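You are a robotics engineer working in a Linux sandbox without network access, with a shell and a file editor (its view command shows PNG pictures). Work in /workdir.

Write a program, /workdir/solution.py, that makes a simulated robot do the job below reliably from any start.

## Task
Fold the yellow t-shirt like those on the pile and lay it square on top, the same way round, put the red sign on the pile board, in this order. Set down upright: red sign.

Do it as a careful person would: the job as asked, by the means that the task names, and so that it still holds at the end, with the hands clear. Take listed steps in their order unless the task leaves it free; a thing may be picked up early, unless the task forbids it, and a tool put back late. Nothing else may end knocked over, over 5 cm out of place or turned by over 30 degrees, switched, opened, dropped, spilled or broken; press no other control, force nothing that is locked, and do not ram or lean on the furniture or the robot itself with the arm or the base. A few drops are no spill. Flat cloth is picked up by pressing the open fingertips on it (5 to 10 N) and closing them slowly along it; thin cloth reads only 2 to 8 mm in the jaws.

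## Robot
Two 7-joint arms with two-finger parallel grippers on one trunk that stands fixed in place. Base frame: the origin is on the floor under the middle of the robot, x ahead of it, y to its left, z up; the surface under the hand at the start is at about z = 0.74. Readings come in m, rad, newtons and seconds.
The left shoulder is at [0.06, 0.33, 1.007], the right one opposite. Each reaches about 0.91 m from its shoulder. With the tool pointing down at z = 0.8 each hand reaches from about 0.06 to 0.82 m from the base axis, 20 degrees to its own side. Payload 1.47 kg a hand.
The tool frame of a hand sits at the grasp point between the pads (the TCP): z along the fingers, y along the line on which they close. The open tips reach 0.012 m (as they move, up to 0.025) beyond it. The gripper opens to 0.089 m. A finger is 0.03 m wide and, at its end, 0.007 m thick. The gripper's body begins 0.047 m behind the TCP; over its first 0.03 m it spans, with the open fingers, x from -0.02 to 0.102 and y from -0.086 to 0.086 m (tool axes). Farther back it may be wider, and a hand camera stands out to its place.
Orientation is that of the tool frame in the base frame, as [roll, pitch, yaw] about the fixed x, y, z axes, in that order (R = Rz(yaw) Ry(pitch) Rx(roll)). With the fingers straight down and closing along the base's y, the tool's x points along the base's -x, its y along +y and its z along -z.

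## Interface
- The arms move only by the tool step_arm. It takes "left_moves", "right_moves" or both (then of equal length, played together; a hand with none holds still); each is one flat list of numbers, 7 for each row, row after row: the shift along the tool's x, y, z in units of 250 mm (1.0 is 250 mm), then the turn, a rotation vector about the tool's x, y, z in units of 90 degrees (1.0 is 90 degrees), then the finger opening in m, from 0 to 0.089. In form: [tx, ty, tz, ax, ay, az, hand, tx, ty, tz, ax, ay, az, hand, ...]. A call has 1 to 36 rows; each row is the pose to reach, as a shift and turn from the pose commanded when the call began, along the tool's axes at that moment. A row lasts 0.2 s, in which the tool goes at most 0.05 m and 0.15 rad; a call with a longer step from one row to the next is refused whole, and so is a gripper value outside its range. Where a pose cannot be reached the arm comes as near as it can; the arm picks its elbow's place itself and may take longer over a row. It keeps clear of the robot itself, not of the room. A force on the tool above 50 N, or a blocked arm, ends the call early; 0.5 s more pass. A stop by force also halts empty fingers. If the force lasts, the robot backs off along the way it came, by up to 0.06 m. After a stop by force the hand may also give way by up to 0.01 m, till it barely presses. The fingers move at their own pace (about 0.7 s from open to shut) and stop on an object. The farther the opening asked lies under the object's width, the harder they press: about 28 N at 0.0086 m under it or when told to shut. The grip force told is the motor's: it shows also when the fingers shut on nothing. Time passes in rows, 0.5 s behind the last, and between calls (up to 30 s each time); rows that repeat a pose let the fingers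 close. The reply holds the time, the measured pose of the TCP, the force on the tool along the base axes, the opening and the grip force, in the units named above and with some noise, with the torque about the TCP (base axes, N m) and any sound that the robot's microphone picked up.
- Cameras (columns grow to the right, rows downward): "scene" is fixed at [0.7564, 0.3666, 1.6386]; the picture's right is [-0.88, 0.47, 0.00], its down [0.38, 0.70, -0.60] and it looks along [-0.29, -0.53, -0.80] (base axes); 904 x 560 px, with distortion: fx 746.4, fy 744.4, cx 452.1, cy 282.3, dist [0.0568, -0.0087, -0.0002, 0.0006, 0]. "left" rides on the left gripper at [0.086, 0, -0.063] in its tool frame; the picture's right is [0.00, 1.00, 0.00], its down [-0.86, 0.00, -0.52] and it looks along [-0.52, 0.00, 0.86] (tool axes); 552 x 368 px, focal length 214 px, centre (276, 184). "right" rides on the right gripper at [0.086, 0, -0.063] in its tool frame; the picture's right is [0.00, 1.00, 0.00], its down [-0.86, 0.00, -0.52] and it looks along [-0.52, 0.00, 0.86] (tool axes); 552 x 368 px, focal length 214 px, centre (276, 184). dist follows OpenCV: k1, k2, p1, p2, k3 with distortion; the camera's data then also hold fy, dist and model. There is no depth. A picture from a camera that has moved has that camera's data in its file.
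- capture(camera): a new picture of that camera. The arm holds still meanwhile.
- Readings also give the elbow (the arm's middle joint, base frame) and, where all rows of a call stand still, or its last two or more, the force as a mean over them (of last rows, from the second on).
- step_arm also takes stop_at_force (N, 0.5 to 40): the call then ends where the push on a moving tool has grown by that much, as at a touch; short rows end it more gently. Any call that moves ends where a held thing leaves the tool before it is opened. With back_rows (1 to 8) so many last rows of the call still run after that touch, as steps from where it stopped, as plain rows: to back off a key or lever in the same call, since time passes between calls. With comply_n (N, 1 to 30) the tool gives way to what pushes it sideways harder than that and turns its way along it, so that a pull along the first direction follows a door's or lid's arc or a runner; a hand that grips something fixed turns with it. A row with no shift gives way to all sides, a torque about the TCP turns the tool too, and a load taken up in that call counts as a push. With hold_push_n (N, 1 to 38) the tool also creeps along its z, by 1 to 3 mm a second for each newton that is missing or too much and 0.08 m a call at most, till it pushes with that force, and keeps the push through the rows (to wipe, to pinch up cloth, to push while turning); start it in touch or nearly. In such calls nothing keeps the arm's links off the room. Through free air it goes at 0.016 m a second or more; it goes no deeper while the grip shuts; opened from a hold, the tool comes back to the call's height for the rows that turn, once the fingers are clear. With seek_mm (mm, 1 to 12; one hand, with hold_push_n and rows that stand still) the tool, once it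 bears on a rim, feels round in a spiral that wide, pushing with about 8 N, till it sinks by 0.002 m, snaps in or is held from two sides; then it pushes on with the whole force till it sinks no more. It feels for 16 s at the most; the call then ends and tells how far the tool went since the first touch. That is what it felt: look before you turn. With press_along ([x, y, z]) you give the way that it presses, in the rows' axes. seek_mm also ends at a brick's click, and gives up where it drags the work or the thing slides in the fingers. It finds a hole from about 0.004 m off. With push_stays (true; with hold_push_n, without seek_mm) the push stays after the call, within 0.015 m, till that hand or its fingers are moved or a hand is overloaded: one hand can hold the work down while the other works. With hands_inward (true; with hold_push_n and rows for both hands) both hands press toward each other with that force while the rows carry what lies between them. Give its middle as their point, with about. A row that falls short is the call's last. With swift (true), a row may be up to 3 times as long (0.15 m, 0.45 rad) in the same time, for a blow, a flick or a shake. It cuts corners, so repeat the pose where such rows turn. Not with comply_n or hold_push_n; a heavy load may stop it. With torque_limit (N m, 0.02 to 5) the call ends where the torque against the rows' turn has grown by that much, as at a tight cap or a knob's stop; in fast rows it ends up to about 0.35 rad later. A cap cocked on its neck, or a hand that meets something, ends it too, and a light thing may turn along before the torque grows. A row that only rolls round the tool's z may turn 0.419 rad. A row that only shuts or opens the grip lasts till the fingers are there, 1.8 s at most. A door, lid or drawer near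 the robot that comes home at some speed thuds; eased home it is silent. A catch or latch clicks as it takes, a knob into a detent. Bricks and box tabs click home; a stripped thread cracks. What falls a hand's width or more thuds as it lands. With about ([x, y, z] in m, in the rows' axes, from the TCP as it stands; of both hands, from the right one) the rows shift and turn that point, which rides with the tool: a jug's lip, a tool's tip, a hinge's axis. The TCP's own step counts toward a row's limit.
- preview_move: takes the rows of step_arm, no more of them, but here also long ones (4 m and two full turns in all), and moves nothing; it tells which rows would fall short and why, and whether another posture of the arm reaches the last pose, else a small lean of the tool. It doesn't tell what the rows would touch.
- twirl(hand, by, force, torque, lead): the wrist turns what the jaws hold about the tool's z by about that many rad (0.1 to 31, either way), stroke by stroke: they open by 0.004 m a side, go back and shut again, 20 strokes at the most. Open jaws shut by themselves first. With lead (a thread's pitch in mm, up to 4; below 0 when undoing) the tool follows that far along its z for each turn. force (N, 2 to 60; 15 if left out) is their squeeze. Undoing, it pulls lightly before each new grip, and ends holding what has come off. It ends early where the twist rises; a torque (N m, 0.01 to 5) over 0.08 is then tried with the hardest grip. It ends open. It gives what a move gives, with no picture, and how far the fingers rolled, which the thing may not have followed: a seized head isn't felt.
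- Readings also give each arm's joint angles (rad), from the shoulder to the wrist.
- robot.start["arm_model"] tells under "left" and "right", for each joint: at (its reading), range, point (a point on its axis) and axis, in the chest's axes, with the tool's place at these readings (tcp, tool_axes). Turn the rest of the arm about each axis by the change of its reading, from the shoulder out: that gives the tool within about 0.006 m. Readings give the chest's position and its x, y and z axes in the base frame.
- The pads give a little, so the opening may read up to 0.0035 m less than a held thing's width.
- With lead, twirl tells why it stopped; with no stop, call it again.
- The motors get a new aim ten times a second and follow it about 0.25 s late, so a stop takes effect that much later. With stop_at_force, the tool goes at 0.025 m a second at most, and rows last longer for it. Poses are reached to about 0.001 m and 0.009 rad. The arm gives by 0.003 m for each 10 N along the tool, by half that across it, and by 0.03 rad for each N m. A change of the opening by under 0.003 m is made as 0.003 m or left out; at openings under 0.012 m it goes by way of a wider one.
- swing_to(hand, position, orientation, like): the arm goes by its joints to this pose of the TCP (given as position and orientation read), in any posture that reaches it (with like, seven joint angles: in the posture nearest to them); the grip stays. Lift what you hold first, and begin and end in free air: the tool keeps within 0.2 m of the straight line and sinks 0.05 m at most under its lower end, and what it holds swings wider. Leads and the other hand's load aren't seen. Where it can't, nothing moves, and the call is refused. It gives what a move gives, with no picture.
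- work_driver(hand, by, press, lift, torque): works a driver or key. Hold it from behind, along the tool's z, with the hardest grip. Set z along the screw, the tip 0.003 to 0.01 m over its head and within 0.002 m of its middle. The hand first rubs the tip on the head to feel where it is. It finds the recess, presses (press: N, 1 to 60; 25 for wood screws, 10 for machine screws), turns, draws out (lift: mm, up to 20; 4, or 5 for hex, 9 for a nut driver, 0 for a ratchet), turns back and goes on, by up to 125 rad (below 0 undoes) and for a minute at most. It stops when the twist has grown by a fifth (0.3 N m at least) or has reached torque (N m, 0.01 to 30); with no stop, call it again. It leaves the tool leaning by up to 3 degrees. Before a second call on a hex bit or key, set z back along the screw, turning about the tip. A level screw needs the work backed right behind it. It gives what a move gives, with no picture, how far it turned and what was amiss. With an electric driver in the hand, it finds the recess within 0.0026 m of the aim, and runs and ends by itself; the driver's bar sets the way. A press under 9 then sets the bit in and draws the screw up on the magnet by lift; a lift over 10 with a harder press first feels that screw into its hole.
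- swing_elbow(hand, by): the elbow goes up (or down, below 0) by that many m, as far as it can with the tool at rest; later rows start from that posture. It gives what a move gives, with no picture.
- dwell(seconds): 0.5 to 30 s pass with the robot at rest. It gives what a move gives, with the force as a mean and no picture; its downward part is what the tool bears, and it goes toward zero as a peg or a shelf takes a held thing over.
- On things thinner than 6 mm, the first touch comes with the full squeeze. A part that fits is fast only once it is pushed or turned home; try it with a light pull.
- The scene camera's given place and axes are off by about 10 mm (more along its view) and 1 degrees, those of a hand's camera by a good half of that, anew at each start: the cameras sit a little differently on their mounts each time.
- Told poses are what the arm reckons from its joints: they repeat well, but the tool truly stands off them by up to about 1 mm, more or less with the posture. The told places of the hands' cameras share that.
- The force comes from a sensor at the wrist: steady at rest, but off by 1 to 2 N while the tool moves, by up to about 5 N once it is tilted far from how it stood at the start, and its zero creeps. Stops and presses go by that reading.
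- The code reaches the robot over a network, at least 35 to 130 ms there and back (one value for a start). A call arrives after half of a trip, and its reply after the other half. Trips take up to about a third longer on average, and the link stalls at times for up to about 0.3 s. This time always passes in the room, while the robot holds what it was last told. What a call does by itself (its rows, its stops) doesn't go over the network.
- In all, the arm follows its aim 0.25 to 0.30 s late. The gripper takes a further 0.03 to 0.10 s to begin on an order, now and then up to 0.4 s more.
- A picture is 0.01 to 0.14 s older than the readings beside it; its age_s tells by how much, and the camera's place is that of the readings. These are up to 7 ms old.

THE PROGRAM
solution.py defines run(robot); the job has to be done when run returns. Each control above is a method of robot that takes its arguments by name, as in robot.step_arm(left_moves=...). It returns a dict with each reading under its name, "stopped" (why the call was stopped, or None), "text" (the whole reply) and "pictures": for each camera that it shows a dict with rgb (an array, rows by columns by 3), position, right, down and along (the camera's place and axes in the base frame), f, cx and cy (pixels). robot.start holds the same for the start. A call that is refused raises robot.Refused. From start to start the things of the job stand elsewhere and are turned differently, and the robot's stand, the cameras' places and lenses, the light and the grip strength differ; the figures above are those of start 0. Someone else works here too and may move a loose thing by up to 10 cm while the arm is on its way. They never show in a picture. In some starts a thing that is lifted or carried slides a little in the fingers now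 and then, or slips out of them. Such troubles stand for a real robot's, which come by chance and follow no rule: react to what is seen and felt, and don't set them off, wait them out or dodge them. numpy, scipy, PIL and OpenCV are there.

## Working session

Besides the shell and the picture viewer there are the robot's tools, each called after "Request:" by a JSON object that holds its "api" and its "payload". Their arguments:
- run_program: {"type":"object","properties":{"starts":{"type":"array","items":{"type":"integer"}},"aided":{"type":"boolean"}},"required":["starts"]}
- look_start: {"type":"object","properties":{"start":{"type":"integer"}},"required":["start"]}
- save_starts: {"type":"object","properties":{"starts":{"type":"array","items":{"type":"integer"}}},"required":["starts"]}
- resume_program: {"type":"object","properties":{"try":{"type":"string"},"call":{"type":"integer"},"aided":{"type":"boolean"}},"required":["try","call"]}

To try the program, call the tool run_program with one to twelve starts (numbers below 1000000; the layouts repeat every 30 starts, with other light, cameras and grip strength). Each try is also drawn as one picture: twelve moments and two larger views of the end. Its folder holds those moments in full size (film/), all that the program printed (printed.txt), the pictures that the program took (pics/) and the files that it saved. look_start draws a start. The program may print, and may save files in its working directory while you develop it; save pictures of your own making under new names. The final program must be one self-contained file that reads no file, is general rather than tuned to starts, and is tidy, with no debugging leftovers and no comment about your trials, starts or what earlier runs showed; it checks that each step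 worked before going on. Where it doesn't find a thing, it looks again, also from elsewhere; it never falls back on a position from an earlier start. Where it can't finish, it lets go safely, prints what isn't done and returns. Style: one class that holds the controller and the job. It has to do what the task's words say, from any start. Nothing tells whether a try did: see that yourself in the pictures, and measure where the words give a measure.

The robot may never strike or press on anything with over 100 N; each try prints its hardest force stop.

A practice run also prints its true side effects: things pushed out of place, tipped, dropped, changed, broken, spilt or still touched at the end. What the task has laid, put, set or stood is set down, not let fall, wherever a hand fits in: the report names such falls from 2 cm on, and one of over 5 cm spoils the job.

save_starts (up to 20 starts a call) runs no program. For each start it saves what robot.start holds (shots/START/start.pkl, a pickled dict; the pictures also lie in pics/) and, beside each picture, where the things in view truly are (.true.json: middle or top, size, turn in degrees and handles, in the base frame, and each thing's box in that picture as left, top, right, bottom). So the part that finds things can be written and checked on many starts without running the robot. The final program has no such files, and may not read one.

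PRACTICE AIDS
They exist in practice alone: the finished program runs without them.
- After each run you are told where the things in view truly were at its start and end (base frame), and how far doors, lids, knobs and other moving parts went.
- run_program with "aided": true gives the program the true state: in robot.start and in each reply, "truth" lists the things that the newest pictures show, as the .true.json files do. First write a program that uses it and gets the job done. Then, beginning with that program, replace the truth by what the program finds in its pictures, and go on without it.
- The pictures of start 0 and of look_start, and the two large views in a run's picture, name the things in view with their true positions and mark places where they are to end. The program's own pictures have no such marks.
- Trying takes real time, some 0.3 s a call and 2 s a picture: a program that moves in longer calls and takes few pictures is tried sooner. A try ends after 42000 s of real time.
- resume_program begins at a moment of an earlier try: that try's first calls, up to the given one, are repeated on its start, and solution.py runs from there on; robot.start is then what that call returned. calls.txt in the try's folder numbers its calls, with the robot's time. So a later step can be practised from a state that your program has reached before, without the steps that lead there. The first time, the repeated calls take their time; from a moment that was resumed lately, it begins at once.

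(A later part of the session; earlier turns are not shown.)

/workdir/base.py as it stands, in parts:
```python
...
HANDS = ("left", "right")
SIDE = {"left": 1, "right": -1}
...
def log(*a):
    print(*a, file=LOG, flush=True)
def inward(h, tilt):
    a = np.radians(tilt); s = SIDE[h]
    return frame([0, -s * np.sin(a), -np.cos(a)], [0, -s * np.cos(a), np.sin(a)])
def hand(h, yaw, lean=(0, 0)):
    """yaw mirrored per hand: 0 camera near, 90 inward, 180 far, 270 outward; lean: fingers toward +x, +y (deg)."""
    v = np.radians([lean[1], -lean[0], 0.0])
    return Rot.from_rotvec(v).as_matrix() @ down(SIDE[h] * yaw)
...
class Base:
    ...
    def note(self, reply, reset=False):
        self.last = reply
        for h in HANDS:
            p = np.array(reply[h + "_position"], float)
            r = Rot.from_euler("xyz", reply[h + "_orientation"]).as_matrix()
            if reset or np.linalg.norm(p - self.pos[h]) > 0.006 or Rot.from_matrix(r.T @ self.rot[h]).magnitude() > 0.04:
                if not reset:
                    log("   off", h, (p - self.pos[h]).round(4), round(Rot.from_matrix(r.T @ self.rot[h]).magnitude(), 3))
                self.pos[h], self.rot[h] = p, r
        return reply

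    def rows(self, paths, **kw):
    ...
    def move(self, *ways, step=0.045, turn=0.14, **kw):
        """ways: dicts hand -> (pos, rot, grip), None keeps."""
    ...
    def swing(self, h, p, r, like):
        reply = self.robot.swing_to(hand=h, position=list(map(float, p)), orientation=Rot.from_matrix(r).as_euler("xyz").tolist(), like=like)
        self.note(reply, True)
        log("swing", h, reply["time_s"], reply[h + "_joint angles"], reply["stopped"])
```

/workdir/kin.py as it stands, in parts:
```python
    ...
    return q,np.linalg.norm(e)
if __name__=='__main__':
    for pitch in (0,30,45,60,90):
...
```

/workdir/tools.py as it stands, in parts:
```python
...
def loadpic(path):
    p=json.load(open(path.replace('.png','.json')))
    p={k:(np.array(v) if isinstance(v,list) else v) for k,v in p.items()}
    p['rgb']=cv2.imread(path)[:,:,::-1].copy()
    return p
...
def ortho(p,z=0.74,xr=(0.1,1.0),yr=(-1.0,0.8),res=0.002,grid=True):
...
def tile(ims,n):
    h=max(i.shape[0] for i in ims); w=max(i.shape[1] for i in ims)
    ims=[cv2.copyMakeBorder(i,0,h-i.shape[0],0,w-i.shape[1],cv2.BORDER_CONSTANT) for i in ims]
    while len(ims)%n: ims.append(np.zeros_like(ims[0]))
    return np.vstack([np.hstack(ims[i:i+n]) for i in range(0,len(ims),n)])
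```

```bash
cd /workdir; sed -E 's/ w=[^q]*q=/ /g; s/real=[0-9.]* //' runs/005*/log.txt | cut -c1-330
```

```text
swing right 5.6 [0.117, -0.393, -0.026, 2.044, -0.009, 1.487, -1.477] None
swing left 7.6 [0.119, -0.393, -0.028, 2.047, -0.009, 1.482, -1.475] None
# hold/look
t=10.6 rows=12 None | l [0.4403, 0.0787, 1.3297] [0.3, 0.0, 0.0, 1.1, 0.5, 1.9, -1.1] | r [0.4398, -0.251, 0.9187] [0.0, 0.4, -0.5, 2.3, 1.3, 1.9, -2.8]
# take
t=12.9 rows=8 None | r [0.4388, 0.0793, 0.9181] [0.5, 0.4, -0.1, 2.3, 2.0, 1.4, -2.7]
# swap
   off right [-0.0002 -0.0019 -0.0067] 0.005
t=16.4 rows=13 None | l [0.4393, 0.3803, 0.9504] [-0.2, 0.6, -0.5, 2.0, 1.1, 2.2, -2.7] | r [0.4398, 0.0781, 1.3733] [0.5, 0.5, 0.1, 0.4, 0.5, 1.8, -0.7]
      TEXT right hand out of reach, approached as far as the arm can: row 13 (row 13: the arm is stretched; short by 0.005 m and 0.0 rad)
# take
t=19.2 rows=7 None | l [0.4387, 0.0805, 0.9198] [0.2, 0.3, -0.2, 2.4, 1.6, 1.6, -2.7]
# stretch
t=22.5 rows=9 None | l [0.4407, 0.2989, 1.1988] [0.1, -0.2, -0.2, 1.7, 0.3, 1.8, -1.6] | r [0.44, -0.2002, 1.2007] [0.2, -0.3, -0.1, 1.7, 0.3, 1.6, -1.4]
# far
t=25.2 rows=6 None | l [0.6795, 0.2586, 1.18] [0.1, 0.1, -0.0, 1.6, -0.1, 0.9, -1.4] | r [0.6798, -0.1812, 1.182] [0.3, 0.1, 0.0, 1.5, -0.2, 0.9, -1.2]
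# near
t=28.2 rows=11 None | l [0.298, 0.2604, 0.9004] [0.3, -0.7, 0.0, 2.9, 0.0, 1.0, -1.3] | r [0.3006, -0.1803, 0.9008] [0.4, -0.6, 0.1, 2.8, 0.1, 1.0, -1.1]
# up
t=30.6 rows=8 None | l [0.45, 0.2593, 1.2007] [0.3, -0.2, -0.1, 1.5, -0.0, 1.8, -1.4] | r [0.4499, -0.1808, 1.2015] [0.4, -0.1, -0.0, 1.5, -0.0, 1.8, -1.2]
# tandem L far, high
t=36.0 rows=24 None | l [0.6992, 0.0783, 1.1989] [0.5, 0.4, -0.0, 1.1, -0.3, 1.1, 0.5] | r [0.2801, 0.0804, 1.2003] [0.6, 0.1, 0.6, 1.3, -0.1, 1.8, 1.1]
snap scene real=1.7
# tandem L far, low
t=38.5 rows=7 None | l [0.7176, 0.0793, 0.8988] [0.4, 0.6, -0.0, 1.4, -0.2, 0.8, 0.5] | r [0.331, 0.0794, 0.9002] [0.5, 0.2, 0.5, 2.1, -0.1, 0.9, 1.1]
# tandem L far, right side
   off left [-0.0042  0.0139 -0.0023] 0.009
t=40.7 rows=7 None | l [0.7158, -0.0961, 0.8977] [0.6, 1.2, -0.0, 0.4, -0.2, 1.2, 0.7] | r [0.3512, -0.1905, 0.9006] [0.3, -0.4, 0.2, 2.7, 0.1, 0.9, 0.4]
      TEXT left hand out of reach, approached as far as the arm can: row 7 (row 7: the arm is stretched; short by 0.015 m and 0.0 rad)
# tandem L far, left side
   off left [-0.0002 -0.0272 -0.0002] 0.007
   off right [ 0.0013 -0.0631  0.0005] 0.002
t=44.6 rows=11 None | l [0.7198, 0.1628, 0.8998] [0.1, 0.6, 0.2, 1.6, -0.3, 0.7, 0.5] | r [0.3513, 0.2069, 0.9005] [0.7, 0.6, 0.5, 1.5, -0.3, 1.1, 1.2]
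      TEXT right hand out of reach, approached as far as the arm can: row 10 (row 10: the arm would meet the other arm; short by 0.021 m and 0.0 rad)
snap scene real=1.5
# apart
t=48.2 rows=10 None | l [0.5501, 0.2515, 0.9502] [-0.1, 0.1, 0.3, 2.0, -0.0, 1.1, 0.2] | r [0.449, -0.1999, 0.9513] [0.1, -0.2, 0.2, 2.3, 0.0, 1.0, 0.3]
# tandem R far
   off left [ 0.0184 -0.0008  0.0043] 0.003
   off right [-0.0439 -0.0635  0.0099] 0.056
t=52.0 rows=11 None | l [0.3684, 0.2692, 0.9043] [-0.1, -0.5, 0.3, 2.7, 0.2, 0.9, 0.0] | r [0.6761, 0.1265, 0.9099] [0.7, 1.2, 0.2, 0.5, -0.3, 1.3, 0.8]
      TEXT right hand out of reach, approached as far as the arm can: row 10 (row 10: the arm is stretched; short by 0.033 m and 0.017 rad)
# tandem R far, right side
   off left [0.0016 0.045  0.    ] 0.003
t=55.6 rows=11 None | l [0.3516, -0.145, 0.9] [0.4, 0.5, 0.8, 1.8, -0.4, 1.1, 1.3] | r [0.7198, -0.1104, 0.8991] [0.3, 0.6, 0.1, 1.4, -0.2, 0.8, 0.5]
      TEXT left hand out of reach, approached as far as the arm can: row 11 (row 11: the arm would meet the other arm; short by 0.045 m and 0.0 rad)
snap scene real=1.2
# apart
t=59.2 rows=10 None | l [0.4497, 0.2483, 0.9497] [-0.3, -0.2, 0.5, 2.3, 0.1, 1.0, 0.1] | r [0.5494, -0.1998, 0.9483] [0.1, 0.1, 0.1, 1.9, -0.0, 1.1, 0.3]
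# out
t=63.0 rows=12 None | l [0.4498, 0.1989, 0.9497] [-0.4, -0.2, 0.7, 2.3, 0.2, 1.0, 1.8] | r [0.45, -0.0996, 0.9481] [0.3, -0.0, 0.2, 2.1, 0.0, 1.0, 2.1]
# close
t=66.8 rows=18 stopped in row 16 (left hand): the arm was blocked (hand on the other arm); the commanded pose is now the measured one | l [0.3712, 0.1036, 0.907] [-0.3, -0.3, 0.9, 2.4, 0.3, 0.9, 1.9] | r [0.3718, -0.0041, 0.9051] [0.4, 0.0, 0.4, 2.2, 0.0, 0.9, 2.4]
      TEXT stops so far: 1
      TEXT stopped in row 16 (left hand): the arm was blocked (hand on the other arm); the commanded pose is now the measured one
# close lean
t=68.0 rows=3 None | l [0.3497, 0.1205, 0.8998] [-0.1, -0.5, 0.6, 2.7, 0.8, 0.9, 1.5] | r [0.3503, -0.0205, 0.9008] [0.5, -0.2, 0.3, 2.5, 0.5, 0.6, 1.9]
      TEXT stops so far: 1
# closer lean
t=69.7 rows=5 None | l [0.3507, 0.0735, 0.8995] [-0.1, -0.4, 0.7, 2.6, 0.8, 0.8, 1.6] | r [0.3515, 0.0276, 0.899] [0.5, -0.1, 0.3, 2.4, 0.5, 0.6, 2.0]
      TEXT stops so far: 1
# pile
   off left [-0.0794  0.0001  0.074 ] 0.121
   off right [-0.0628  0.      0.0673] 0.101
t=75.0 rows=19 None | l [0.6906, -0.2499, 0.904] [0.7, 1.4, 0.4, 0.3, -0.6, 0.8, 2.5] | r [0.7072, -0.39, 0.8973] [0.1, 0.4, -0.2, 1.9, 1.0, 0.5, 0.6]
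      TEXT left hand out of reach, approached as far as the arm can: row 17 (row 17: the arm is stretched; short by 0.022 m and 0.017 rad)
      TEXT stops so far: 1
snap scene real=1.5
```

```bash
cd /workdir; python3 - <<'E'
import pickle
print("STARTS =",{tuple(pickle.load(open(f'shots/{i}/start.pkl','rb'))['left_position'][:2]):i for i in range(30)},file=open('starts.py','w'))
E
cat > lib.py <<'E'
L, R = "left", "right"
OTHER = {L: R, R: L}
UP = np.array([0, 0, 1.0])
def V(*a): return np.array(a, float)
def shirt(b, cam):
    r = b.robot.capture(camera=cam)
    for t in r["truth"]:
        if t["name"] == "yellow t-shirt":
            log("snap", cam, t["own_corners"], t["neck"], t["lies_open"], t["top_z"])
            return np.array(t["own_corners"] + [t["neck"]])
    log("snap", cam, "not seen")
    if cam != "scene": return shirt(b, "scene")
def hold_rot(h, yaw, tilt=25):
    return hand(h, yaw, (tilt * 0.7, -SIDE[h] * tilt * 0.7))
def setup(b):
    T = {t["name"]: t for t in b.robot.start["truth"] if "centre" in t}
    b.c = np.array(T["yellow t-shirt"]["centre"])
    b.xe = b.c[0] - 0.235
    b.yc = b.c[1] - 0.03
    b.X = b.xe + 0.13
    b.T = T
    for h in (R, L):
        b.swing(h, [0.42, SIDE[h] * 0.3, 1.1], hand(h, 90), [0.1, -0.3, 0, 1.8, 0, 1.0, -1.4])
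def take(b, h, pick):
    s = SIDE[h]
    P = pick(shirt(b, h))
    b.move({h: (P + [0, s * 0.10, 0.015], inward(h, 90), 0.08)}, {h: (P + [0, -s * 0.003, 0.015],)}, {h: (None, None, 0.0)})
def swap(b, h):
    o = OTHER[h]; s = SIDE[h]; X, Y = b.X, b.yc
    b.move({h: ([X, Y + s * 0.10, 1.2], inward(h, 45)), o: ([X, Y - s * 0.10, 1.12], inward(o, 40))},
           {o: (None, None, 0.06), "n": 2},
           {h: ([X, Y + s * 0.03, 1.35], hold_rot(h, 90)), o: ([X, Y - s * 0.30, 0.95], inward(o, 100), 0.08)})
def first(b):
    c = b.c
    b.move({L: ([c[0], c[1], 0.92], hand(L, 90), 0.05), R: ([b.X, -0.25, 1.0], inward(R, 100))})
    b.move({L: ([c[0], c[1], 0.81],)}, {L: (None, None, 0.0)}, {L: ([b.X, b.yc + 0.03, 1.25], hold_rot(L, 90))})
    def lowest(P):
        b.k = 2 + np.argmin(P[2:4, 2]); return P[b.k]
    take(b, R, lowest)
    swap(b, R)
def face(b, h, k):
    """spin holder h so that corner k faces the other hand"""
    o = OTHER[h]
    P = shirt(b, o)
    d = P[k] - b.pos[h]
    turn = np.degrees(np.arctan2(SIDE[o], 0) - np.arctan2(d[1], d[0])) * SIDE[h]
    yaw = (90 + turn + 10) % 360 - 10
    yaw = min(yaw, 310)
    n = int(abs(yaw - 90) / 20) + 1
    b.move(*[{h: (None, hold_rot(h, 90 + (yaw - 90) * (i + 1) / n))} for i in range(n)], turn=0.4)
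    return yaw
def unspin(b, h, yaw):
    n = int(abs(yaw - 90) / 20) + 1
    b.move(*[{h: (None, hold_rot(h, yaw + (90 - yaw) * (i + 1) / n))} for i in range(n)], turn=0.4)
def stretch(b, w, z=1.2, tilt=25, x=None):
    x = x or b.X
    b.move({h: ([x, b.yc + SIDE[h] * w / 2, z], inward(h, tilt)) for h in HANDS})
    b.move({h: ([x, b.yc + SIDE[h] * (w / 2 + 0.12), z],) for h in HANDS}, step=0.01, stop_at_force=2)
    w = b.pos[L][1] - b.pos[R][1]
    log("width", w)
    shirt(b, L); shirt(b, R); shirt(b, "scene")
    return w - 0.015
def both(b, x, z, w, lean=0, g=None, tilt=15):
    return {h: ([x, b.yc + SIDE[h] * w / 2, z], hand(h, 90, (lean, -SIDE[h] * tilt)), g) for h in HANDS}
def overview(b):
    b.move({L: ([b.xe + 0.30, b.yc + 0.05, 1.08], hand(L, 0, (-15, 0)), 0.089), R: ([b.xe + 0.1, -0.3, 1.05], hand(R, 90), 0.089)})
    P = shirt(b, L); shirt(b, "scene")
    return P
def lay_toward(b, w, end=0.07):
    xe = b.xe
    b.move(both(b, xe + 0.43, 1.18, w, 30), both(b, xe + 0.43, 1.13, w, 30), dict(both(b, xe + end + 0.06, 0.82, w, 0), step=0.035), dict(both(b, xe + end, 0.785, w, -10), step=0.03))
    shirt(b, "scene")
    b.move(dict(both(b, xe + end, 0.785, w, -10, 0.035), n=2), both(b, xe + end - 0.01, 0.88, w + 0.04, -10))
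    return overview(b)
def lay_away(b, w, end=0.42):
    xe = b.xe
    b.move(both(b, xe - 0.04, 1.2, w, 0), both(b, xe - 0.04, 0.9, w, 0), both(b, xe + end - 0.05, 0.86, w, 15), both(b, xe + end, 0.82 if w > 0.35 else 0.785, w, 20))
    shirt(b, "scene")
    z = b.pos[L][2]
    b.move(dict(both(b, xe + end, z, w, 20, 0.035), n=2), both(b, xe + end, 0.92, w + 0.02, 20))
    return overview(b)
def pinch(b, spots, opening=0.04, force=7, rows=5):
    """spots: hand -> (xy, rot)"""
    def at(h, z):
        p, r = spots[h]
        return V(p[0], p[1], z) - r[:, 2] * 0.025
    b.move({h: (at(h, 0.82), spots[h][1], opening) for h in spots}, {h: (at(h, 0.744),) for h in spots})
    b.move({h: (None, None, opening) for h in spots} | {"n": 2}, {h: (None, None, 0.0) for h in spots} | {"n": rows, "slow": True}, hold_push_n=force)
def arc(p, q, height, r0, r1, n=6, z1=0.755):
    out = []
    rv = Rot.from_matrix(r0.T @ r1).as_rotvec()
    for k in range(1, n + 1):
        a = np.pi * k / n; s = (1 - np.cos(a)) / 2
        r = r0 @ Rot.from_rotvec(rv * k / n).as_matrix()
        xy = p[:2] + s * (q[:2] - p[:2])
        out.append((V(*xy, 0.742 + (z1 - 0.742) * s + height * np.sin(a)) - r[:, 2] * 0.025, r))
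    return out
def fold(b, jobs, yaw=0, lean=30, look=True):
    """jobs: hand -> (from, to); closing along y"""
    r0 = {h: hand(h, yaw) for h in jobs}
    pinch(b, {h: (jobs[h][0], r0[h]) for h in jobs})
    A = {}
    for h, (p, q) in jobs.items():
        A[h] = arc(p, q, 0.35 * np.linalg.norm((q - p)[:2]), r0[h], hand(h, yaw, (0, lean * np.sign(p[1] - q[1]))))
    b.move(*[{h: A[h][k] for h in jobs} for k in range(6)])
    shirt(b, "scene")
    b.move({h: (None, None, 0.025) for h in jobs} | {"n": 2}, {h: (b.pos[h] - b.rot[h][:, 2] * 0.05,) for h in jobs}, {h: (b.pos[h] + [0, 0, 0.15], r0[h]) for h in jobs})
    for h in jobs: shirt(b, h)
E
cat > e.py <<'E'
def sleeves(b):
    first(b)
    k = 5 - b.k
    yaw = face(b, R, k)
    take(b, L, lambda P: P[k])
    unspin(b, R, yaw)
    return stretch(b, 0.34)
def side(P, s):
    H = P[:2][np.argmax(s * P[:2, 1])]; S = P[2:4][np.argmax(s * P[2:4, 1])]
    return H, S, P[:2, 1].mean()
def foldX(b, P, half=0.09):
    for h in HANDS:
        s = SIDE[h]
        H, S, yc = side(P, s)
        yn = P[4, 1]
        p = S + [0.03, -s * 0.015, 0]
        fold(b, {h: (p, V(p[0], 2 * (yn + s * half) - p[1], 0))})
        p = H + [-0.03, -s * 0.012, 0]
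        fold(b, {h: (p, V(p[0], 2 * (yc + s * half) - p[1], 0))})
        b.move({h: ([b.xe + 0.15, s * 0.3, 1.0],)})
    overview(b)
def foldY(b, P, half=0.09):
    for s in (1, -1):
        far, near = (L, R) if s > 0 else (R, L)
        H, S, yc = side(P, s)
        yn = P[4, 1]
        p = S + [0.03, -s * 0.015, 0]; p2 = H + [-0.03, -s * 0.012, 0]
        b.move({far: ([p2[0] - 0.05, SIDE[far] * 0.22, 0.95], hand(far, 0)), near: ([p[0], SIDE[near] * 0.15, 0.95], hand(near, 0))})
        fold(b, {near: (p, V(p[0], 2 * (yn + s * half) - p[1], 0)), far: (p2, V(p2[0], 2 * (yc + s * half) - p2[1], 0))})
        b.move({h: ([b.pos[h][0], SIDE[h] * 0.22, 0.98],) for h in HANDS})
    overview(b)
def V1(b): foldX(b, lay_toward(b, sleeves(b)))
def V2(b): foldY(b, lay_toward(b, sleeves(b), 0.05))
def V3(b): lay_away(b, sleeves(b))
def V4(b):
    w = sleeves(b); xc = b.xe + 0.24
    def pose(a, y, z, g=None):
        d = V(np.sin(np.radians(a)), np.cos(np.radians(a)), 0) * w / 2
        c = V(xc, y, z)
        return {L: (c + d, hand(L, 90 - a, (a / 3 * min(1, (z - 0.65) * 2), 0)), g), R: (c - d, hand(R, 90 + a), g)}
    b.move(pose(30, b.yc, 1.2), pose(60, b.yc, 1.2), pose(85, b.yc - 0.15, 1.15), pose(85, b.yc + 0.08, 0.86), pose(85, b.yc + 0.14, 0.81))
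    shirt(b, "scene")
    b.move({h: (None, None, 0.035) for h in HANDS} | {"n": 2}, {h: (b.pos[h] + [0, 0, 0.1],) for h in HANDS}, {R: ([0.35, -0.2, 1.0],)})
    overview(b)
def V5(b):
    first(b)
    kA = int(np.argmin(shirt(b, L)[:2, 2]))
    take(b, L, lambda P: P[kA])
    w = stretch(b, 0.46)
    xe = b.xe
    b.move(both(b, xe + 0.36, 1.06, w, 15), both(b, xe + 0.36, 1.0, w, 15), both(b, xe + 0.08, 0.80, w))
    shirt(b, "scene")
    b.move({L: (None, None, 0.04), "n": 2}, {L: (b.pos[L] + [0, 0.03, 0.1],)}, {L: ([b.xe + 0.30, b.yc + 0.05, 1.08], hand(L, 0, (-15, 0)), 0.089)})
    P = shirt(b, L)
    p = P[5 - b.k]; d = P[4] - p; d[2] = 0; d /= np.linalg.norm(d)
    yaw = np.degrees(np.arctan2(d[1], d[0])) % 180
    pinch(b, {L: (p + 0.02 * d, hand(L, yaw))})
    b.move({h: (b.pos[h] + [0, 0, 0.1],) for h in HANDS})
    lay_toward(b, stretch(b, 0.34))
def V6(b):
    first(b)
    kA = int(np.argmin(shirt(b, L)[:2, 2]))
    take(b, L, lambda P: P[kA])
    swap(b, L)
    b.move({R: ([b.X, b.yc - 0.28, 1.08], inward(R, 110))})
    for yaw in (150, 210, 270):
        shirt(b, R)
        b.move(*[{L: (None, hold_rot(L, yaw - 40 + 20 * i))} for i in range(3)], turn=0.4)
    shirt(b, R)
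    unspin(b, L, 270)
    yaw = face(b, L, 1 - kA)
    take(b, R, lambda P: P[1 - kA])
    unspin(b, L, yaw)
    P = lay_away(b, stretch(b, 0.22), 0.45)
def run(robot):
    b = Base(robot)
    n = STARTS[tuple(robot.start["left_position"][:2])]
    log("wall", time.time())
    setup(b)
    {11: V1, 4: V1, 15: V2, 16: V2, 13: V3, 14: V4, 25: V4, 9: V5, 19: V5, 21: V6, 26: V6, 27: V1}[n](b)
    log("wall", time.time())
E
cat starts.py base.py lib.py e.py > solution.py; python3 -c "import ast;ast.parse(open('solution.py').read())"; cat > mock.py <<'E'
"""Dry run of solution.py against a stand-in robot: catches Python errors and over-long rows."""
import sys,pickle,json,numpy as np,runpy
from scipy.spatial.transform import Rotation as Rot
class Refused(Exception): pass
class Mock:
    Refused=Refused
    def __init__(s,n):
        s.start=pickle.load(open(f'/workdir/shots/{n}/start.pkl','rb'))
        s.start['truth']=[t for c in ('scene','left','right') for t in json.load(open(f'/workdir/shots/{n}/pics/000_{c}.true.json'))['things']]
        s.r=dict(s.start); s.t=0
    def reply(s):
        s.r['time_s']=s.t; s.r['text']=''; return dict(s.r)
    def capture(s,camera): return s.reply()
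    def dwell(s,seconds): s.t+=seconds; return s.reply()
    def swing_to(s,hand,position,orientation,like=None):
        s.r[hand+'_position']=position; s.r[hand+'_orientation']=orientation; return s.reply()
    def step_arm(s,left_moves=None,right_moves=None,**kw):
        for h,m in (('left',left_moves),('right',right_moves)):
            if m is None: continue
            m=np.array(m).reshape(-1,7); assert len(m)<=36
            P=np.vstack([np.zeros(3),m[:,:3]*.25]); Q=Rot.from_rotvec(np.vstack([np.zeros(3),m[:,3:6]*np.pi/2]))
            k=3 if kw.get('swift') else 1
            d=np.linalg.norm(np.diff(P,axis=0),axis=1); rv=(Q[:-1].inv()*Q[1:]).as_rotvec(); a=np.linalg.norm(rv,axis=1)
            roll=(np.linalg.norm(rv[:,:2],axis=1)<0.01)&(d<0.001)
            assert d.max()<=0.05*k and (a<=np.where(roll,0.419,0.15*k)).all(),(d,a)
            assert m[:,6].min()>=0 and m[:,6].max()<=0.089
            R=Rot.from_euler('xyz',s.r[h+'_orientation'])
            s.r[h+'_position']=(s.r[h+'_position']+R.apply(P[-1])).round(4).tolist(); s.r[h+'_orientation']=(R*Q[-1]).as_euler('xyz').tolist(); s.r[h+'_width']=m[-1,6]
            n=len(m)
        s.t+=0.2*n+0.5
        return s.reply()
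if __name__=='__main__':
    for n in map(int,sys.argv[1:]):
        m=Mock(n); runpy.run_path('/workdir/solution.py')['run'](m); print(n,'ok',round(m.t))
E
cd /tmp && python3 /workdir/mock.py 11 15 13 14 9 21
```

```text
11 ok 72
15 ok 63
13 ok 33
14 ok 36
9 ok 53
21 ok 50
/workdir/solution.py:93: UserWarning: Gimbal lock detected. Setting third angle to zero since it is not possible to uniquely determine all angles.
  return self.rows(paths, **kw)
/workdir/solution.py:93: UserWarning: Gimbal lock detected. Setting third angle to zero since it is not possible to uniquely determine all angles.
  return self.rows(paths, **kw)
/workdir/solution.py:93: UserWarning: Gimbal lock detected. Setting third angle to zero since it is not possible to uniquely determine all angles.
  return self.rows(paths, **kw)
/workdir/solution.py:93: UserWarning: Gimbal lock detected. Setting third angle to zero since it is not possible to uniquely determine all angles.
  return self.rows(paths, **kw)
/workdir/solution.py:93: UserWarning: Gimbal lock detected. Setting third angle to zero since it is not possible to uniquely determine all angles.
  return self.rows(paths, **kw)
/workdir/solution.py:93: UserWarning: Gimbal lock detected. Setting third angle to zero since it is not possible to uniquely determine all angles.
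  return self.rows(paths, **kw)
```

Request:
{"api": "run_program", "payload": {"starts": [11,4,15,16,13,14,25,9,19,21,26,27], "aided": true}}

```text
start 11: the program ran to its end; ended at 113 s after 52 calls; force stops 0; side effects: none; picture: runs/006_start11/film.png
truly, at the start (base frame, m): yellow t-shirt middle [0.519, 0.082, 0.774], its own corners (two of the hem, then the upper outer ends) [[0.46, 0.076, 0.742], [0.501, 0.081, 0.741], [0.556, -0.016, 0.741], [0.473, 0.158, 0.741]], the middle of its top edge [0.612, 0.075, 0.741], 21% lying open; red sign middle [0.345, -0.273, 0.758], turned -72.0 degrees; pile board top [0.565, -0.294, 0.749], turned -91.0 degrees; folded yellow t-shirt middle [0.611, -0.29, 0.78], turned -90.0 degrees; pile board middle [0.565, -0.294, 0.744], turned -91.0 degrees; folded yellow t-shirt middle [0.606, -0.296, 0.759], turned -93.0 degrees; shirt basket middle [0.594, 0.453, 0.765], turned -77.0 degrees
truly, at the end (base frame, m): yellow t-shirt middle [0.442, 0.057, 0.748], its own corners (two of the hem, then the upper outer ends) [[0.634, 0.005, 0.752], [0.622, 0.096, 0.767], [0.36, 0.294, 0.747], [0.355, -0.181, 0.746]], the middle of its top edge [0.422, 0.057, 0.743], 56% lying open; red sign middle [0.345, -0.273, 0.758], turned -72.0 degrees; pile board top [0.565, -0.294, 0.749], turned -91.0 degrees; folded yellow t-shirt middle [0.611, -0.29, 0.78], turned -90.0 degrees; pile board middle [0.565, -0.294, 0.744], turned -91.0 degrees; folded yellow t-shirt middle [0.606, -0.296, 0.759], turned -93.0 degrees

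start 4: the program ran to its end; ended at 111 s after 52 calls; force stops 0; side effects: none; picture: runs/006_start4/film.png
truly, at the start (base frame, m): yellow t-shirt middle [0.511, 0.078, 0.774], its own corners (two of the hem, then the upper outer ends) [[0.57, 0.084, 0.742], [0.529, 0.079, 0.741], [0.474, 0.176, 0.741], [0.557, 0.002, 0.741]], the middle of its top edge [0.418, 0.085, 0.741], 20% lying open; red sign middle [0.345, -0.258, 0.758], turned -111.0 degrees; pile board top [0.595, -0.318, 0.749], turned -100.0 degrees; folded yellow t-shirt middle [0.641, -0.321, 0.78], turned -99.0 degrees; pile board middle [0.595, -0.318, 0.744], turned -100.0 degrees; folded yellow t-shirt middle [0.635, -0.327, 0.759], turned -102.0 degrees; label printer plug middle [0.902, -0.22, 0.995], turned 90.0 degrees
truly, at the end (base frame, m): yellow t-shirt middle [0.412, 0.05, 0.755], its own corners (two of the hem, then the upper outer ends) [[0.623, 0.008, 0.742], [0.584, 0.169, 0.753], [0.35, 0.038, 0.767], [0.328, 0.076, 0.797]], the middle of its top edge [0.347, 0.052, 0.742], 41% lying open; red sign middle [0.345, -0.258, 0.758], turned -111.0 degrees; pile board top [0.595, -0.318, 0.749], turned -100.0 degrees; bobbin winder plug middle [0.902, -0.04, 0.995], turned 90.0 degrees; pile board middle [0.595, -0.318, 0.744], turned -100.0 degrees; folded yellow t-shirt middle [0.641, -0.321, 0.78], turned -99.0 degrees; folded yellow t-shirt middle [0.635, -0.327, 0.759], turned -102.0 degrees

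start 15: the program ran to its end; ended at 92 s after 44 calls; force stops 0; side effects: none; picture: runs/006_start15/film.png
truly, at the start (base frame, m): yellow t-shirt middle [0.519, 0.082, 0.774], its own corners (two of the hem, then the upper outer ends) [[0.46, 0.076, 0.742], [0.501, 0.081, 0.741], [0.556, -0.016, 0.741], [0.473, 0.158, 0.741]], the middle of its top edge [0.612, 0.075, 0.741], 21% lying open; red sign middle [0.347, -0.24, 0.758], turned -90.0 degrees; pile board top [0.604, -0.286, 0.749], turned -86.0 degrees; pile board middle [0.604, -0.286, 0.744], turned -86.0 degrees; folded yellow t-shirt middle [0.65, -0.278, 0.78], turned -85.0 degrees; folded yellow t-shirt middle [0.645, -0.284, 0.759], turned -87.0 degrees
truly, at the end (base frame, m): yellow t-shirt middle [0.421, 0.021, 0.749], its own corners (two of the hem, then the upper outer ends) [[0.587, 0.005, 0.758], [0.616, 0.025, 0.76], [0.335, 0.002, 0.754], [0.37, -0.172, 0.746]], the middle of its top edge [0.413, 0.057, 0.746], 45% lying open; red sign middle [0.344, -0.24, 0.758], turned -84.0 degrees; pile board top [0.604, -0.286, 0.749], turned -86.0 degrees; pile board middle [0.604, -0.286, 0.744], turned -86.0 degrees; folded yellow t-shirt middle [0.65, -0.278, 0.78], turned -85.0 degrees; folded yellow t-shirt middle [0.645, -0.284, 0.759], turned -87.0 degrees

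start 16: the program ran to its end; ended at 87 s after 44 calls; force stops 3, the hardest at 71 N; side effects: none; picture: runs/006_start16/film.png
truly, at the start (base frame, m): yellow t-shirt middle [0.511, 0.078, 0.774], its own corners (two of the hem, then the upper outer ends) [[0.57, 0.084, 0.742], [0.529, 0.079, 0.741], [0.474, 0.176, 0.741], [0.557, 0.002, 0.741]], the middle of its top edge [0.418, 0.085, 0.741], 20% lying open; red sign middle [0.347, -0.24, 0.758], turned -90.0 degrees; pile board top [0.587, -0.293, 0.749], turned -87.0 degrees; folded yellow t-shirt middle [0.633, -0.285, 0.78], turned -86.0 degrees; pile board middle [0.587, -0.293, 0.744], turned -87.0 degrees; folded yellow t-shirt middle [0.627, -0.291, 0.759], turned -88.0 degrees
truly, at the end (base frame, m): yellow t-shirt middle [0.342, 0.081, 0.749], its own corners (two of the hem, then the upper outer ends) [[0.55, 0.065, 0.742], [0.377, 0.299, 0.742], [0.294, 0.275, 0.751], [0.319, -0.194, 0.752]], the middle of its top edge [0.276, 0.031, 0.711], 56% lying open; red sign middle [0.347, -0.24, 0.758], turned -90.0 degrees; pile board top [0.587, -0.293, 0.749], turned -87.0 degrees; pile board middle [0.587, -0.293, 0.744], turned -87.0 degrees; folded yellow t-shirt middle [0.633, -0.285, 0.78], turned -86.0 degrees; folded yellow t-shirt middle [0.627, -0.291, 0.759], turned -88.0 degrees

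start 13: the program ran to its end; ended at 56 s after 23 calls; force stops 0; side effects: none; picture: runs/006_start13/film.png
truly, at the start (base frame, m): yellow t-shirt middle [0.519, 0.082, 0.774], its own corners (two of the hem, then the upper outer ends) [[0.46, 0.076, 0.742], [0.501, 0.081, 0.741], [0.556, -0.016, 0.741], [0.473, 0.158, 0.741]], the middle of its top edge [0.612, 0.075, 0.741], 21% lying open; red sign middle [0.346, -0.237, 0.758], turned -101.0 degrees; pile board top [0.565, -0.318, 0.749], turned -91.0 degrees; folded yellow t-shirt middle [0.611, -0.314, 0.78], turned -90.0 degrees; pile board middle [0.565, -0.318, 0.744], turned -91.0 degrees; folded yellow t-shirt middle [0.606, -0.32, 0.759], turned -92.0 degrees
truly, at the end (base frame, m): yellow t-shirt middle [0.652, 0.05, 0.753], its own corners (two of the hem, then the upper outer ends) [[0.475, -0.106, 0.753], [0.465, 0.211, 0.743], [0.692, 0.257, 0.761], [0.705, -0.187, 0.742]], the middle of its top edge [0.66, 0.05, 0.746], 62% lying open; red sign middle [0.346, -0.237, 0.758], turned -101.0 degrees; pile board top [0.565, -0.318, 0.749], turned -91.0 degrees; folded yellow t-shirt middle [0.611, -0.314, 0.78], turned -90.0 degrees; pile board middle [0.565, -0.318, 0.744], turned -91.0 degrees; folded yellow t-shirt middle [0.606, -0.32, 0.759], turned -92.0 degrees; shirt basket middle [0.628, 0.363, 0.765], turned -99.0 degrees

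start 14: the program ran to its end; ended at 49 s after 23 calls; force stops 0; side effects: none; picture: runs/006_start14/film.png
truly, at the start (base frame, m): yellow t-shirt middle [0.519, 0.082, 0.774], its own corners (two of the hem, then the upper outer ends) [[0.46, 0.076, 0.742], [0.501, 0.081, 0.741], [0.556, -0.016, 0.741], [0.473, 0.158, 0.741]], the middle of its top edge [0.612, 0.075, 0.741], 21% lying open; red sign middle [0.347, -0.24, 0.758], turned -90.0 degrees; pile board top [0.602, -0.312, 0.749], turned -102.0 degrees; folded yellow t-shirt middle [0.649, -0.318, 0.78], turned -101.0 degrees; pile board middle [0.602, -0.312, 0.744], turned -102.0 degrees; folded yellow t-shirt middle [0.642, -0.322, 0.759], turned -104.0 degrees
truly, at the end (base frame, m): yellow t-shirt middle [0.556, 0.085, 0.763], its own corners (two of the hem, then the upper outer ends) [[0.447, 0.006, 0.741], [0.653, 0.18, 0.741], [0.729, 0.241, 0.741], [0.371, -0.046, 0.741]], the middle of its top edge [0.532, 0.112, 0.759], 25% lying open; red sign middle [0.347, -0.24, 0.758], turned -90.0 degrees; pile board top [0.602, -0.312, 0.749], turned -102.0 degrees; pile board middle [0.602, -0.312, 0.744], turned -102.0 degrees; folded yellow t-shirt middle [0.649, -0.318, 0.78], turned -101.0 degrees; folded yellow t-shirt middle [0.642, -0.322, 0.759], turned -104.0 degrees

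start 25: the program ran to its end; ended at 41 s after 23 calls; force stops 0; side effects: none; picture: runs/006_start25/film.png
truly, at the start (base frame, m): yellow t-shirt middle [0.511, 0.078, 0.774], its own corners (two of the hem, then the upper outer ends) [[0.57, 0.084, 0.742], [0.529, 0.079, 0.741], [0.474, 0.176, 0.741], [0.557, 0.002, 0.741]], the middle of its top edge [0.418, 0.085, 0.741], 20% lying open; red sign middle [0.347, -0.24, 0.758], turned -90.0 degrees; pile board top [0.591, -0.288, 0.749], turned -103.0 degrees; pile board middle [0.591, -0.288, 0.744], turned -103.0 degrees; folded yellow t-shirt middle [0.637, -0.294, 0.78], turned -102.0 degrees; folded yellow t-shirt middle [0.63, -0.299, 0.759], turned -105.0 degrees
truly, at the end (base frame, m): yellow t-shirt middle [0.48, 0.013, 0.765], its own corners (two of the hem, then the upper outer ends) [[0.356, -0.09, 0.742], [0.552, 0.086, 0.742], [0.681, 0.109, 0.741], [0.318, -0.108, 0.759]], the middle of its top edge [0.529, 0.015, 0.787], 22% lying open; red sign middle [0.347, -0.24, 0.758], turned -90.0 degrees; pile board top [0.591, -0.288, 0.749], turned -103.0 degrees; pile board middle [0.591, -0.288, 0.744], turned -103.0 degrees; folded yellow t-shirt middle [0.637, -0.294, 0.78], turned -102.0 degrees; folded yellow t-shirt middle [0.63, -0.299, 0.759], turned -105.0 degrees; shirt basket middle [0.627, 0.348, 0.765], turned -98.0 degrees

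start 9: the program ran to its end; ended at 78 s after 33 calls; force stops 0; side effects: none; picture: runs/006_start9/film.png
truly, at the start (base frame, m): yellow t-shirt middle [0.519, 0.082, 0.774], its own corners (two of the hem, then the upper outer ends) [[0.46, 0.076, 0.742], [0.501, 0.081, 0.741], [0.556, -0.016, 0.741], [0.473, 0.158, 0.741]], the middle of its top edge [0.612, 0.075, 0.741], 21% lying open; red sign middle [0.348, -0.274, 0.758], turned -78.0 degrees; pile board top [0.598, -0.327, 0.749], turned -85.0 degrees; shirt basket middle [0.669, 0.378, 0.765], turned -87.0 degrees; folded yellow t-shirt middle [0.644, -0.318, 0.78], turned -84.0 degrees; pile board middle [0.598, -0.327, 0.744], turned -85.0 degrees; folded yellow t-shirt middle [0.639, -0.324, 0.759], turned -87.0 degrees
truly, at the end (base frame, m): yellow t-shirt middle [0.43, 0.047, 0.745], its own corners (two of the hem, then the upper outer ends) [[0.605, -0.11, 0.747], [0.652, 0.188, 0.746], [0.343, 0.297, 0.749], [0.352, -0.189, 0.744]], the middle of its top edge [0.418, 0.055, 0.747], 73% lying open; red sign middle [0.348, -0.274, 0.758], turned -78.0 degrees; pile board top [0.598, -0.327, 0.749], turned -85.0 degrees; pile board middle [0.598, -0.327, 0.744], turned -85.0 degrees; folded yellow t-shirt middle [0.644, -0.318, 0.78], turned -84.0 degrees; folded yellow t-shirt middle [0.639, -0.324, 0.759], turned -87.0 degrees; shirt basket middle [0.669, 0.378, 0.765], turned -87.0 degrees

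start 19: the program ran to its end; ended at 75 s after 33 calls; force stops 0; side effects: none; picture: runs/006_start19/film.png
truly, at the start (base frame, m): yellow t-shirt middle [0.511, 0.078, 0.774], its own corners (two of the hem, then the upper outer ends) [[0.57, 0.084, 0.742], [0.529, 0.079, 0.741], [0.474, 0.176, 0.741], [0.557, 0.002, 0.741]], the middle of its top edge [0.418, 0.085, 0.741], 20% lying open; red sign middle [0.348, -0.238, 0.758], turned -84.0 degrees; pile board top [0.604, -0.308, 0.749], turned -68.0 degrees; folded yellow t-shirt middle [0.645, -0.287, 0.78], turned -67.0 degrees; pile board middle [0.604, -0.308, 0.744], turned -68.0 degrees; folded yellow t-shirt middle [0.642, -0.294, 0.759], turned -70.0 degrees; shirt basket middle [0.588, 0.379, 0.765], turned -89.0 degrees
truly, at the end (base frame, m): yellow t-shirt middle [0.416, 0.034, 0.748], its own corners (two of the hem, then the upper outer ends) [[0.565, -0.141, 0.742], [0.645, 0.158, 0.746], [0.347, 0.279, 0.748], [0.357, -0.184, 0.741]], the middle of its top edge [0.403, 0.029, 0.759], 67% lying open; red sign middle [0.342, -0.238, 0.758], turned -82.0 degrees; pile board top [0.604, -0.308, 0.749], turned -68.0 degrees; pile board middle [0.604, -0.308, 0.744], turned -68.0 degrees; folded yellow t-shirt middle [0.645, -0.287, 0.78], turned -67.0 degrees; folded yellow t-shirt middle [0.642, -0.294, 0.759], turned -70.0 degrees; shirt basket middle [0.588, 0.379, 0.765], turned -89.0 degrees

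start 21: the program ran to its end; ended at 70 s after 36 calls; force stops 0; side effects: none; picture: runs/006_start21/film.png
truly, at the start (base frame, m): yellow t-shirt middle [0.519, 0.082, 0.774], its own corners (two of the hem, then the upper outer ends) [[0.46, 0.076, 0.742], [0.501, 0.081, 0.741], [0.556, -0.016, 0.741], [0.473, 0.158, 0.741]], the middle of its top edge [0.612, 0.075, 0.741], 21% lying open; red sign middle [0.346, -0.239, 0.758], turned -84.0 degrees; pile board top [0.609, -0.329, 0.749], turned -96.0 degrees; pile board middle [0.609, -0.329, 0.744], turned -96.0 degrees; folded yellow t-shirt middle [0.656, -0.328, 0.78], turned -94.0 degrees; folded yellow t-shirt middle [0.65, -0.334, 0.759], turned -97.0 degrees
truly, at the end (base frame, m): yellow t-shirt middle [0.696, -0.043, 0.75], its own corners (two of the hem, then the upper outer ends) [[0.63, -0.081, 0.742], [0.774, 0.196, 0.742], [0.505, 0.04, 0.747], [0.71, -0.153, 0.741]], the middle of its top edge [0.61, -0.166, 0.742], 50% lying open; red sign middle [0.346, -0.239, 0.758], turned -84.0 degrees; pile board top [0.609, -0.329, 0.749], turned -96.0 degrees; pile board middle [0.609, -0.329, 0.744], turned -96.0 degrees; folded yellow t-shirt middle [0.656, -0.328, 0.78], turned -94.0 degrees; folded yellow t-shirt middle [0.65, -0.334, 0.759], turned -97.0 degrees
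truly, parts that move: button coverer lever turns from 0 (shut) to 75 (open) degrees: -0 at the start, -0 to -0 on the way, -0 at the end; label printer lid turns from 0 (shut) to 100 (open) degrees: -0 at the start, -0 to -0 on the way, -0 at the end

start 26: the program ran to its end; ended at 71 s after 36 calls; force stops 0; side effects: none; picture: runs/006_start26/film.png
truly, at the start (base frame, m): yellow t-shirt middle [0.511, 0.078, 0.774], its own corners (two of the hem, then the upper outer ends) [[0.57, 0.084, 0.742], [0.529, 0.079, 0.741], [0.474, 0.176, 0.741], [0.557, 0.002, 0.741]], the middle of its top edge [0.418, 0.085, 0.741], 20% lying open; red sign middle [0.346, -0.245, 0.758], turned -92.0 degrees; pile board top [0.6, -0.299, 0.749], turned -102.0 degrees; pile board middle [0.6, -0.299, 0.744], turned -102.0 degrees; folded yellow t-shirt middle [0.646, -0.304, 0.78], turned -100.0 degrees; folded yellow t-shirt middle [0.64, -0.309, 0.759], turned -103.0 degrees
truly, at the end (base frame, m): yellow t-shirt middle [0.685, -0.041, 0.75], its own corners (two of the hem, then the upper outer ends) [[0.706, -0.103, 0.764], [0.749, 0.187, 0.746], [0.629, -0.033, 0.741], [0.471, -0.09, 0.752]], the middle of its top edge [0.7, -0.193, 0.751], 45% lying open; red sign middle [0.346, -0.245, 0.758], turned -92.0 degrees; pile board top [0.6, -0.299, 0.749], turned -102.0 degrees; pile board middle [0.6, -0.299, 0.744], turned -102.0 degrees; folded yellow t-shirt middle [0.646, -0.304, 0.78], turned -100.0 degrees; folded yellow t-shirt middle [0.64, -0.309, 0.759], turned -103.0 degrees

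start 27: the program ran to its end; ended at 111 s after 52 calls; force stops 0; side effects: none; picture: runs/006_start27/film.png
truly, at the start (base frame, m): yellow t-shirt middle [0.519, 0.082, 0.774], its own corners (two of the hem, then the upper outer ends) [[0.46, 0.076, 0.742], [0.501, 0.081, 0.741], [0.556, -0.016, 0.741], [0.473, 0.158, 0.741]], the middle of its top edge [0.612, 0.075, 0.741], 21% lying open; red sign middle [0.347, -0.265, 0.758], turned -96.0 degrees; pile board top [0.581, -0.302, 0.749], turned -79.0 degrees; folded yellow t-shirt middle [0.625, -0.289, 0.78], turned -78.0 degrees; pile board middle [0.581, -0.302, 0.744], turned -79.0 degrees; folded yellow t-shirt middle [0.621, -0.296, 0.759], turned -81.0 degrees
truly, at the end (base frame, m): yellow t-shirt middle [0.44, 0.033, 0.75], its own corners (two of the hem, then the upper outer ends) [[0.595, 0.011, 0.768], [0.601, 0.075, 0.758], [0.382, 0.014, 0.758], [0.362, -0.187, 0.748]], the middle of its top edge [0.412, 0.059, 0.743], 46% lying open; red sign middle [0.347, -0.265, 0.758], turned -96.0 degrees; pile board top [0.581, -0.302, 0.749], turned -79.0 degrees; folded yellow t-shirt middle [0.625, -0.289, 0.78], turned -78.0 degrees; pile board middle [0.581, -0.302, 0.744], turned -79.0 degrees; folded yellow t-shirt middle [0.621, -0.296, 0.759], turned -81.0 degrees
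```

```bash
cd /workdir; for d in runs/006*; do echo $d $(grep wall $d/log.txt | cut -c10-15) $(grep width $d/log.txt| cut -c1-11) $(tail -1 $d/calls.txt); done
```

```text
runs/006_start11 776029 777957 width 0.486 52 112.9 s capture
runs/006_start13 776033 777362 width 0.482 23 56.1 s capture
runs/006_start14 776002 777095 width 0.485 23 48.9 s capture
runs/006_start15 775999 777625 width 0.487 44 92.0 s capture
runs/006_start16 776033 777257 width 0.467 44 87.0 s capture
runs/006_start19 776002 777683 width 0.526 width 0.473 33 75.1 s capture
runs/006_start21 776001 777599 width 0.330 36 70.0 s capture
runs/006_start25 776034 776987 width 0.487 23 40.8 s capture
runs/006_start26 776002 777614 width 0.307 36 71.4 s capture
runs/006_start27 776031 777957 width 0.481 52 110.9 s capture
runs/006_start4 776034 778053 width 0.471 52 111.2 s capture
runs/006_start9 776002 777847 width 0.540 width 0.493 33 78.3 s capture
```

```bash
cd /workdir; cat > show.py <<'E'
import sys
from tools import *
def handpics(d,cam='left'):
    return sorted(glob.glob(f'{d}/pics/*_{cam}.png'))
def overviews(d):
    out=[]
    for f in handpics(d)[1:]:
        p=json.load(open(f.replace('.png','.json')))
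        if p['along'][2]<-0.93 and p['position'][2]>1.08: out.append(f)
    return out
def lab(im,t):
    cv2.putText(im,t,(30,30),0,0.6,(255,255,255),2); return im
E
python3 -c "
from show import *
ims=[]
for n in (11,4,15,16,27,13,14,25,9,19,21,26):
    f=overviews(f'runs/006_start{n}')
    k=f[-1] if n in (9,19) else f[0]
    ims.append(lab(ortho(loadpic(k),xr=(0.22,0.86),yr=(-0.33,0.42),res=0.0019),f'{n} '+k[-12:-9]))
cv2.imwrite('v/a.png',tile(ims,4))"
```

```text
(no output)
```

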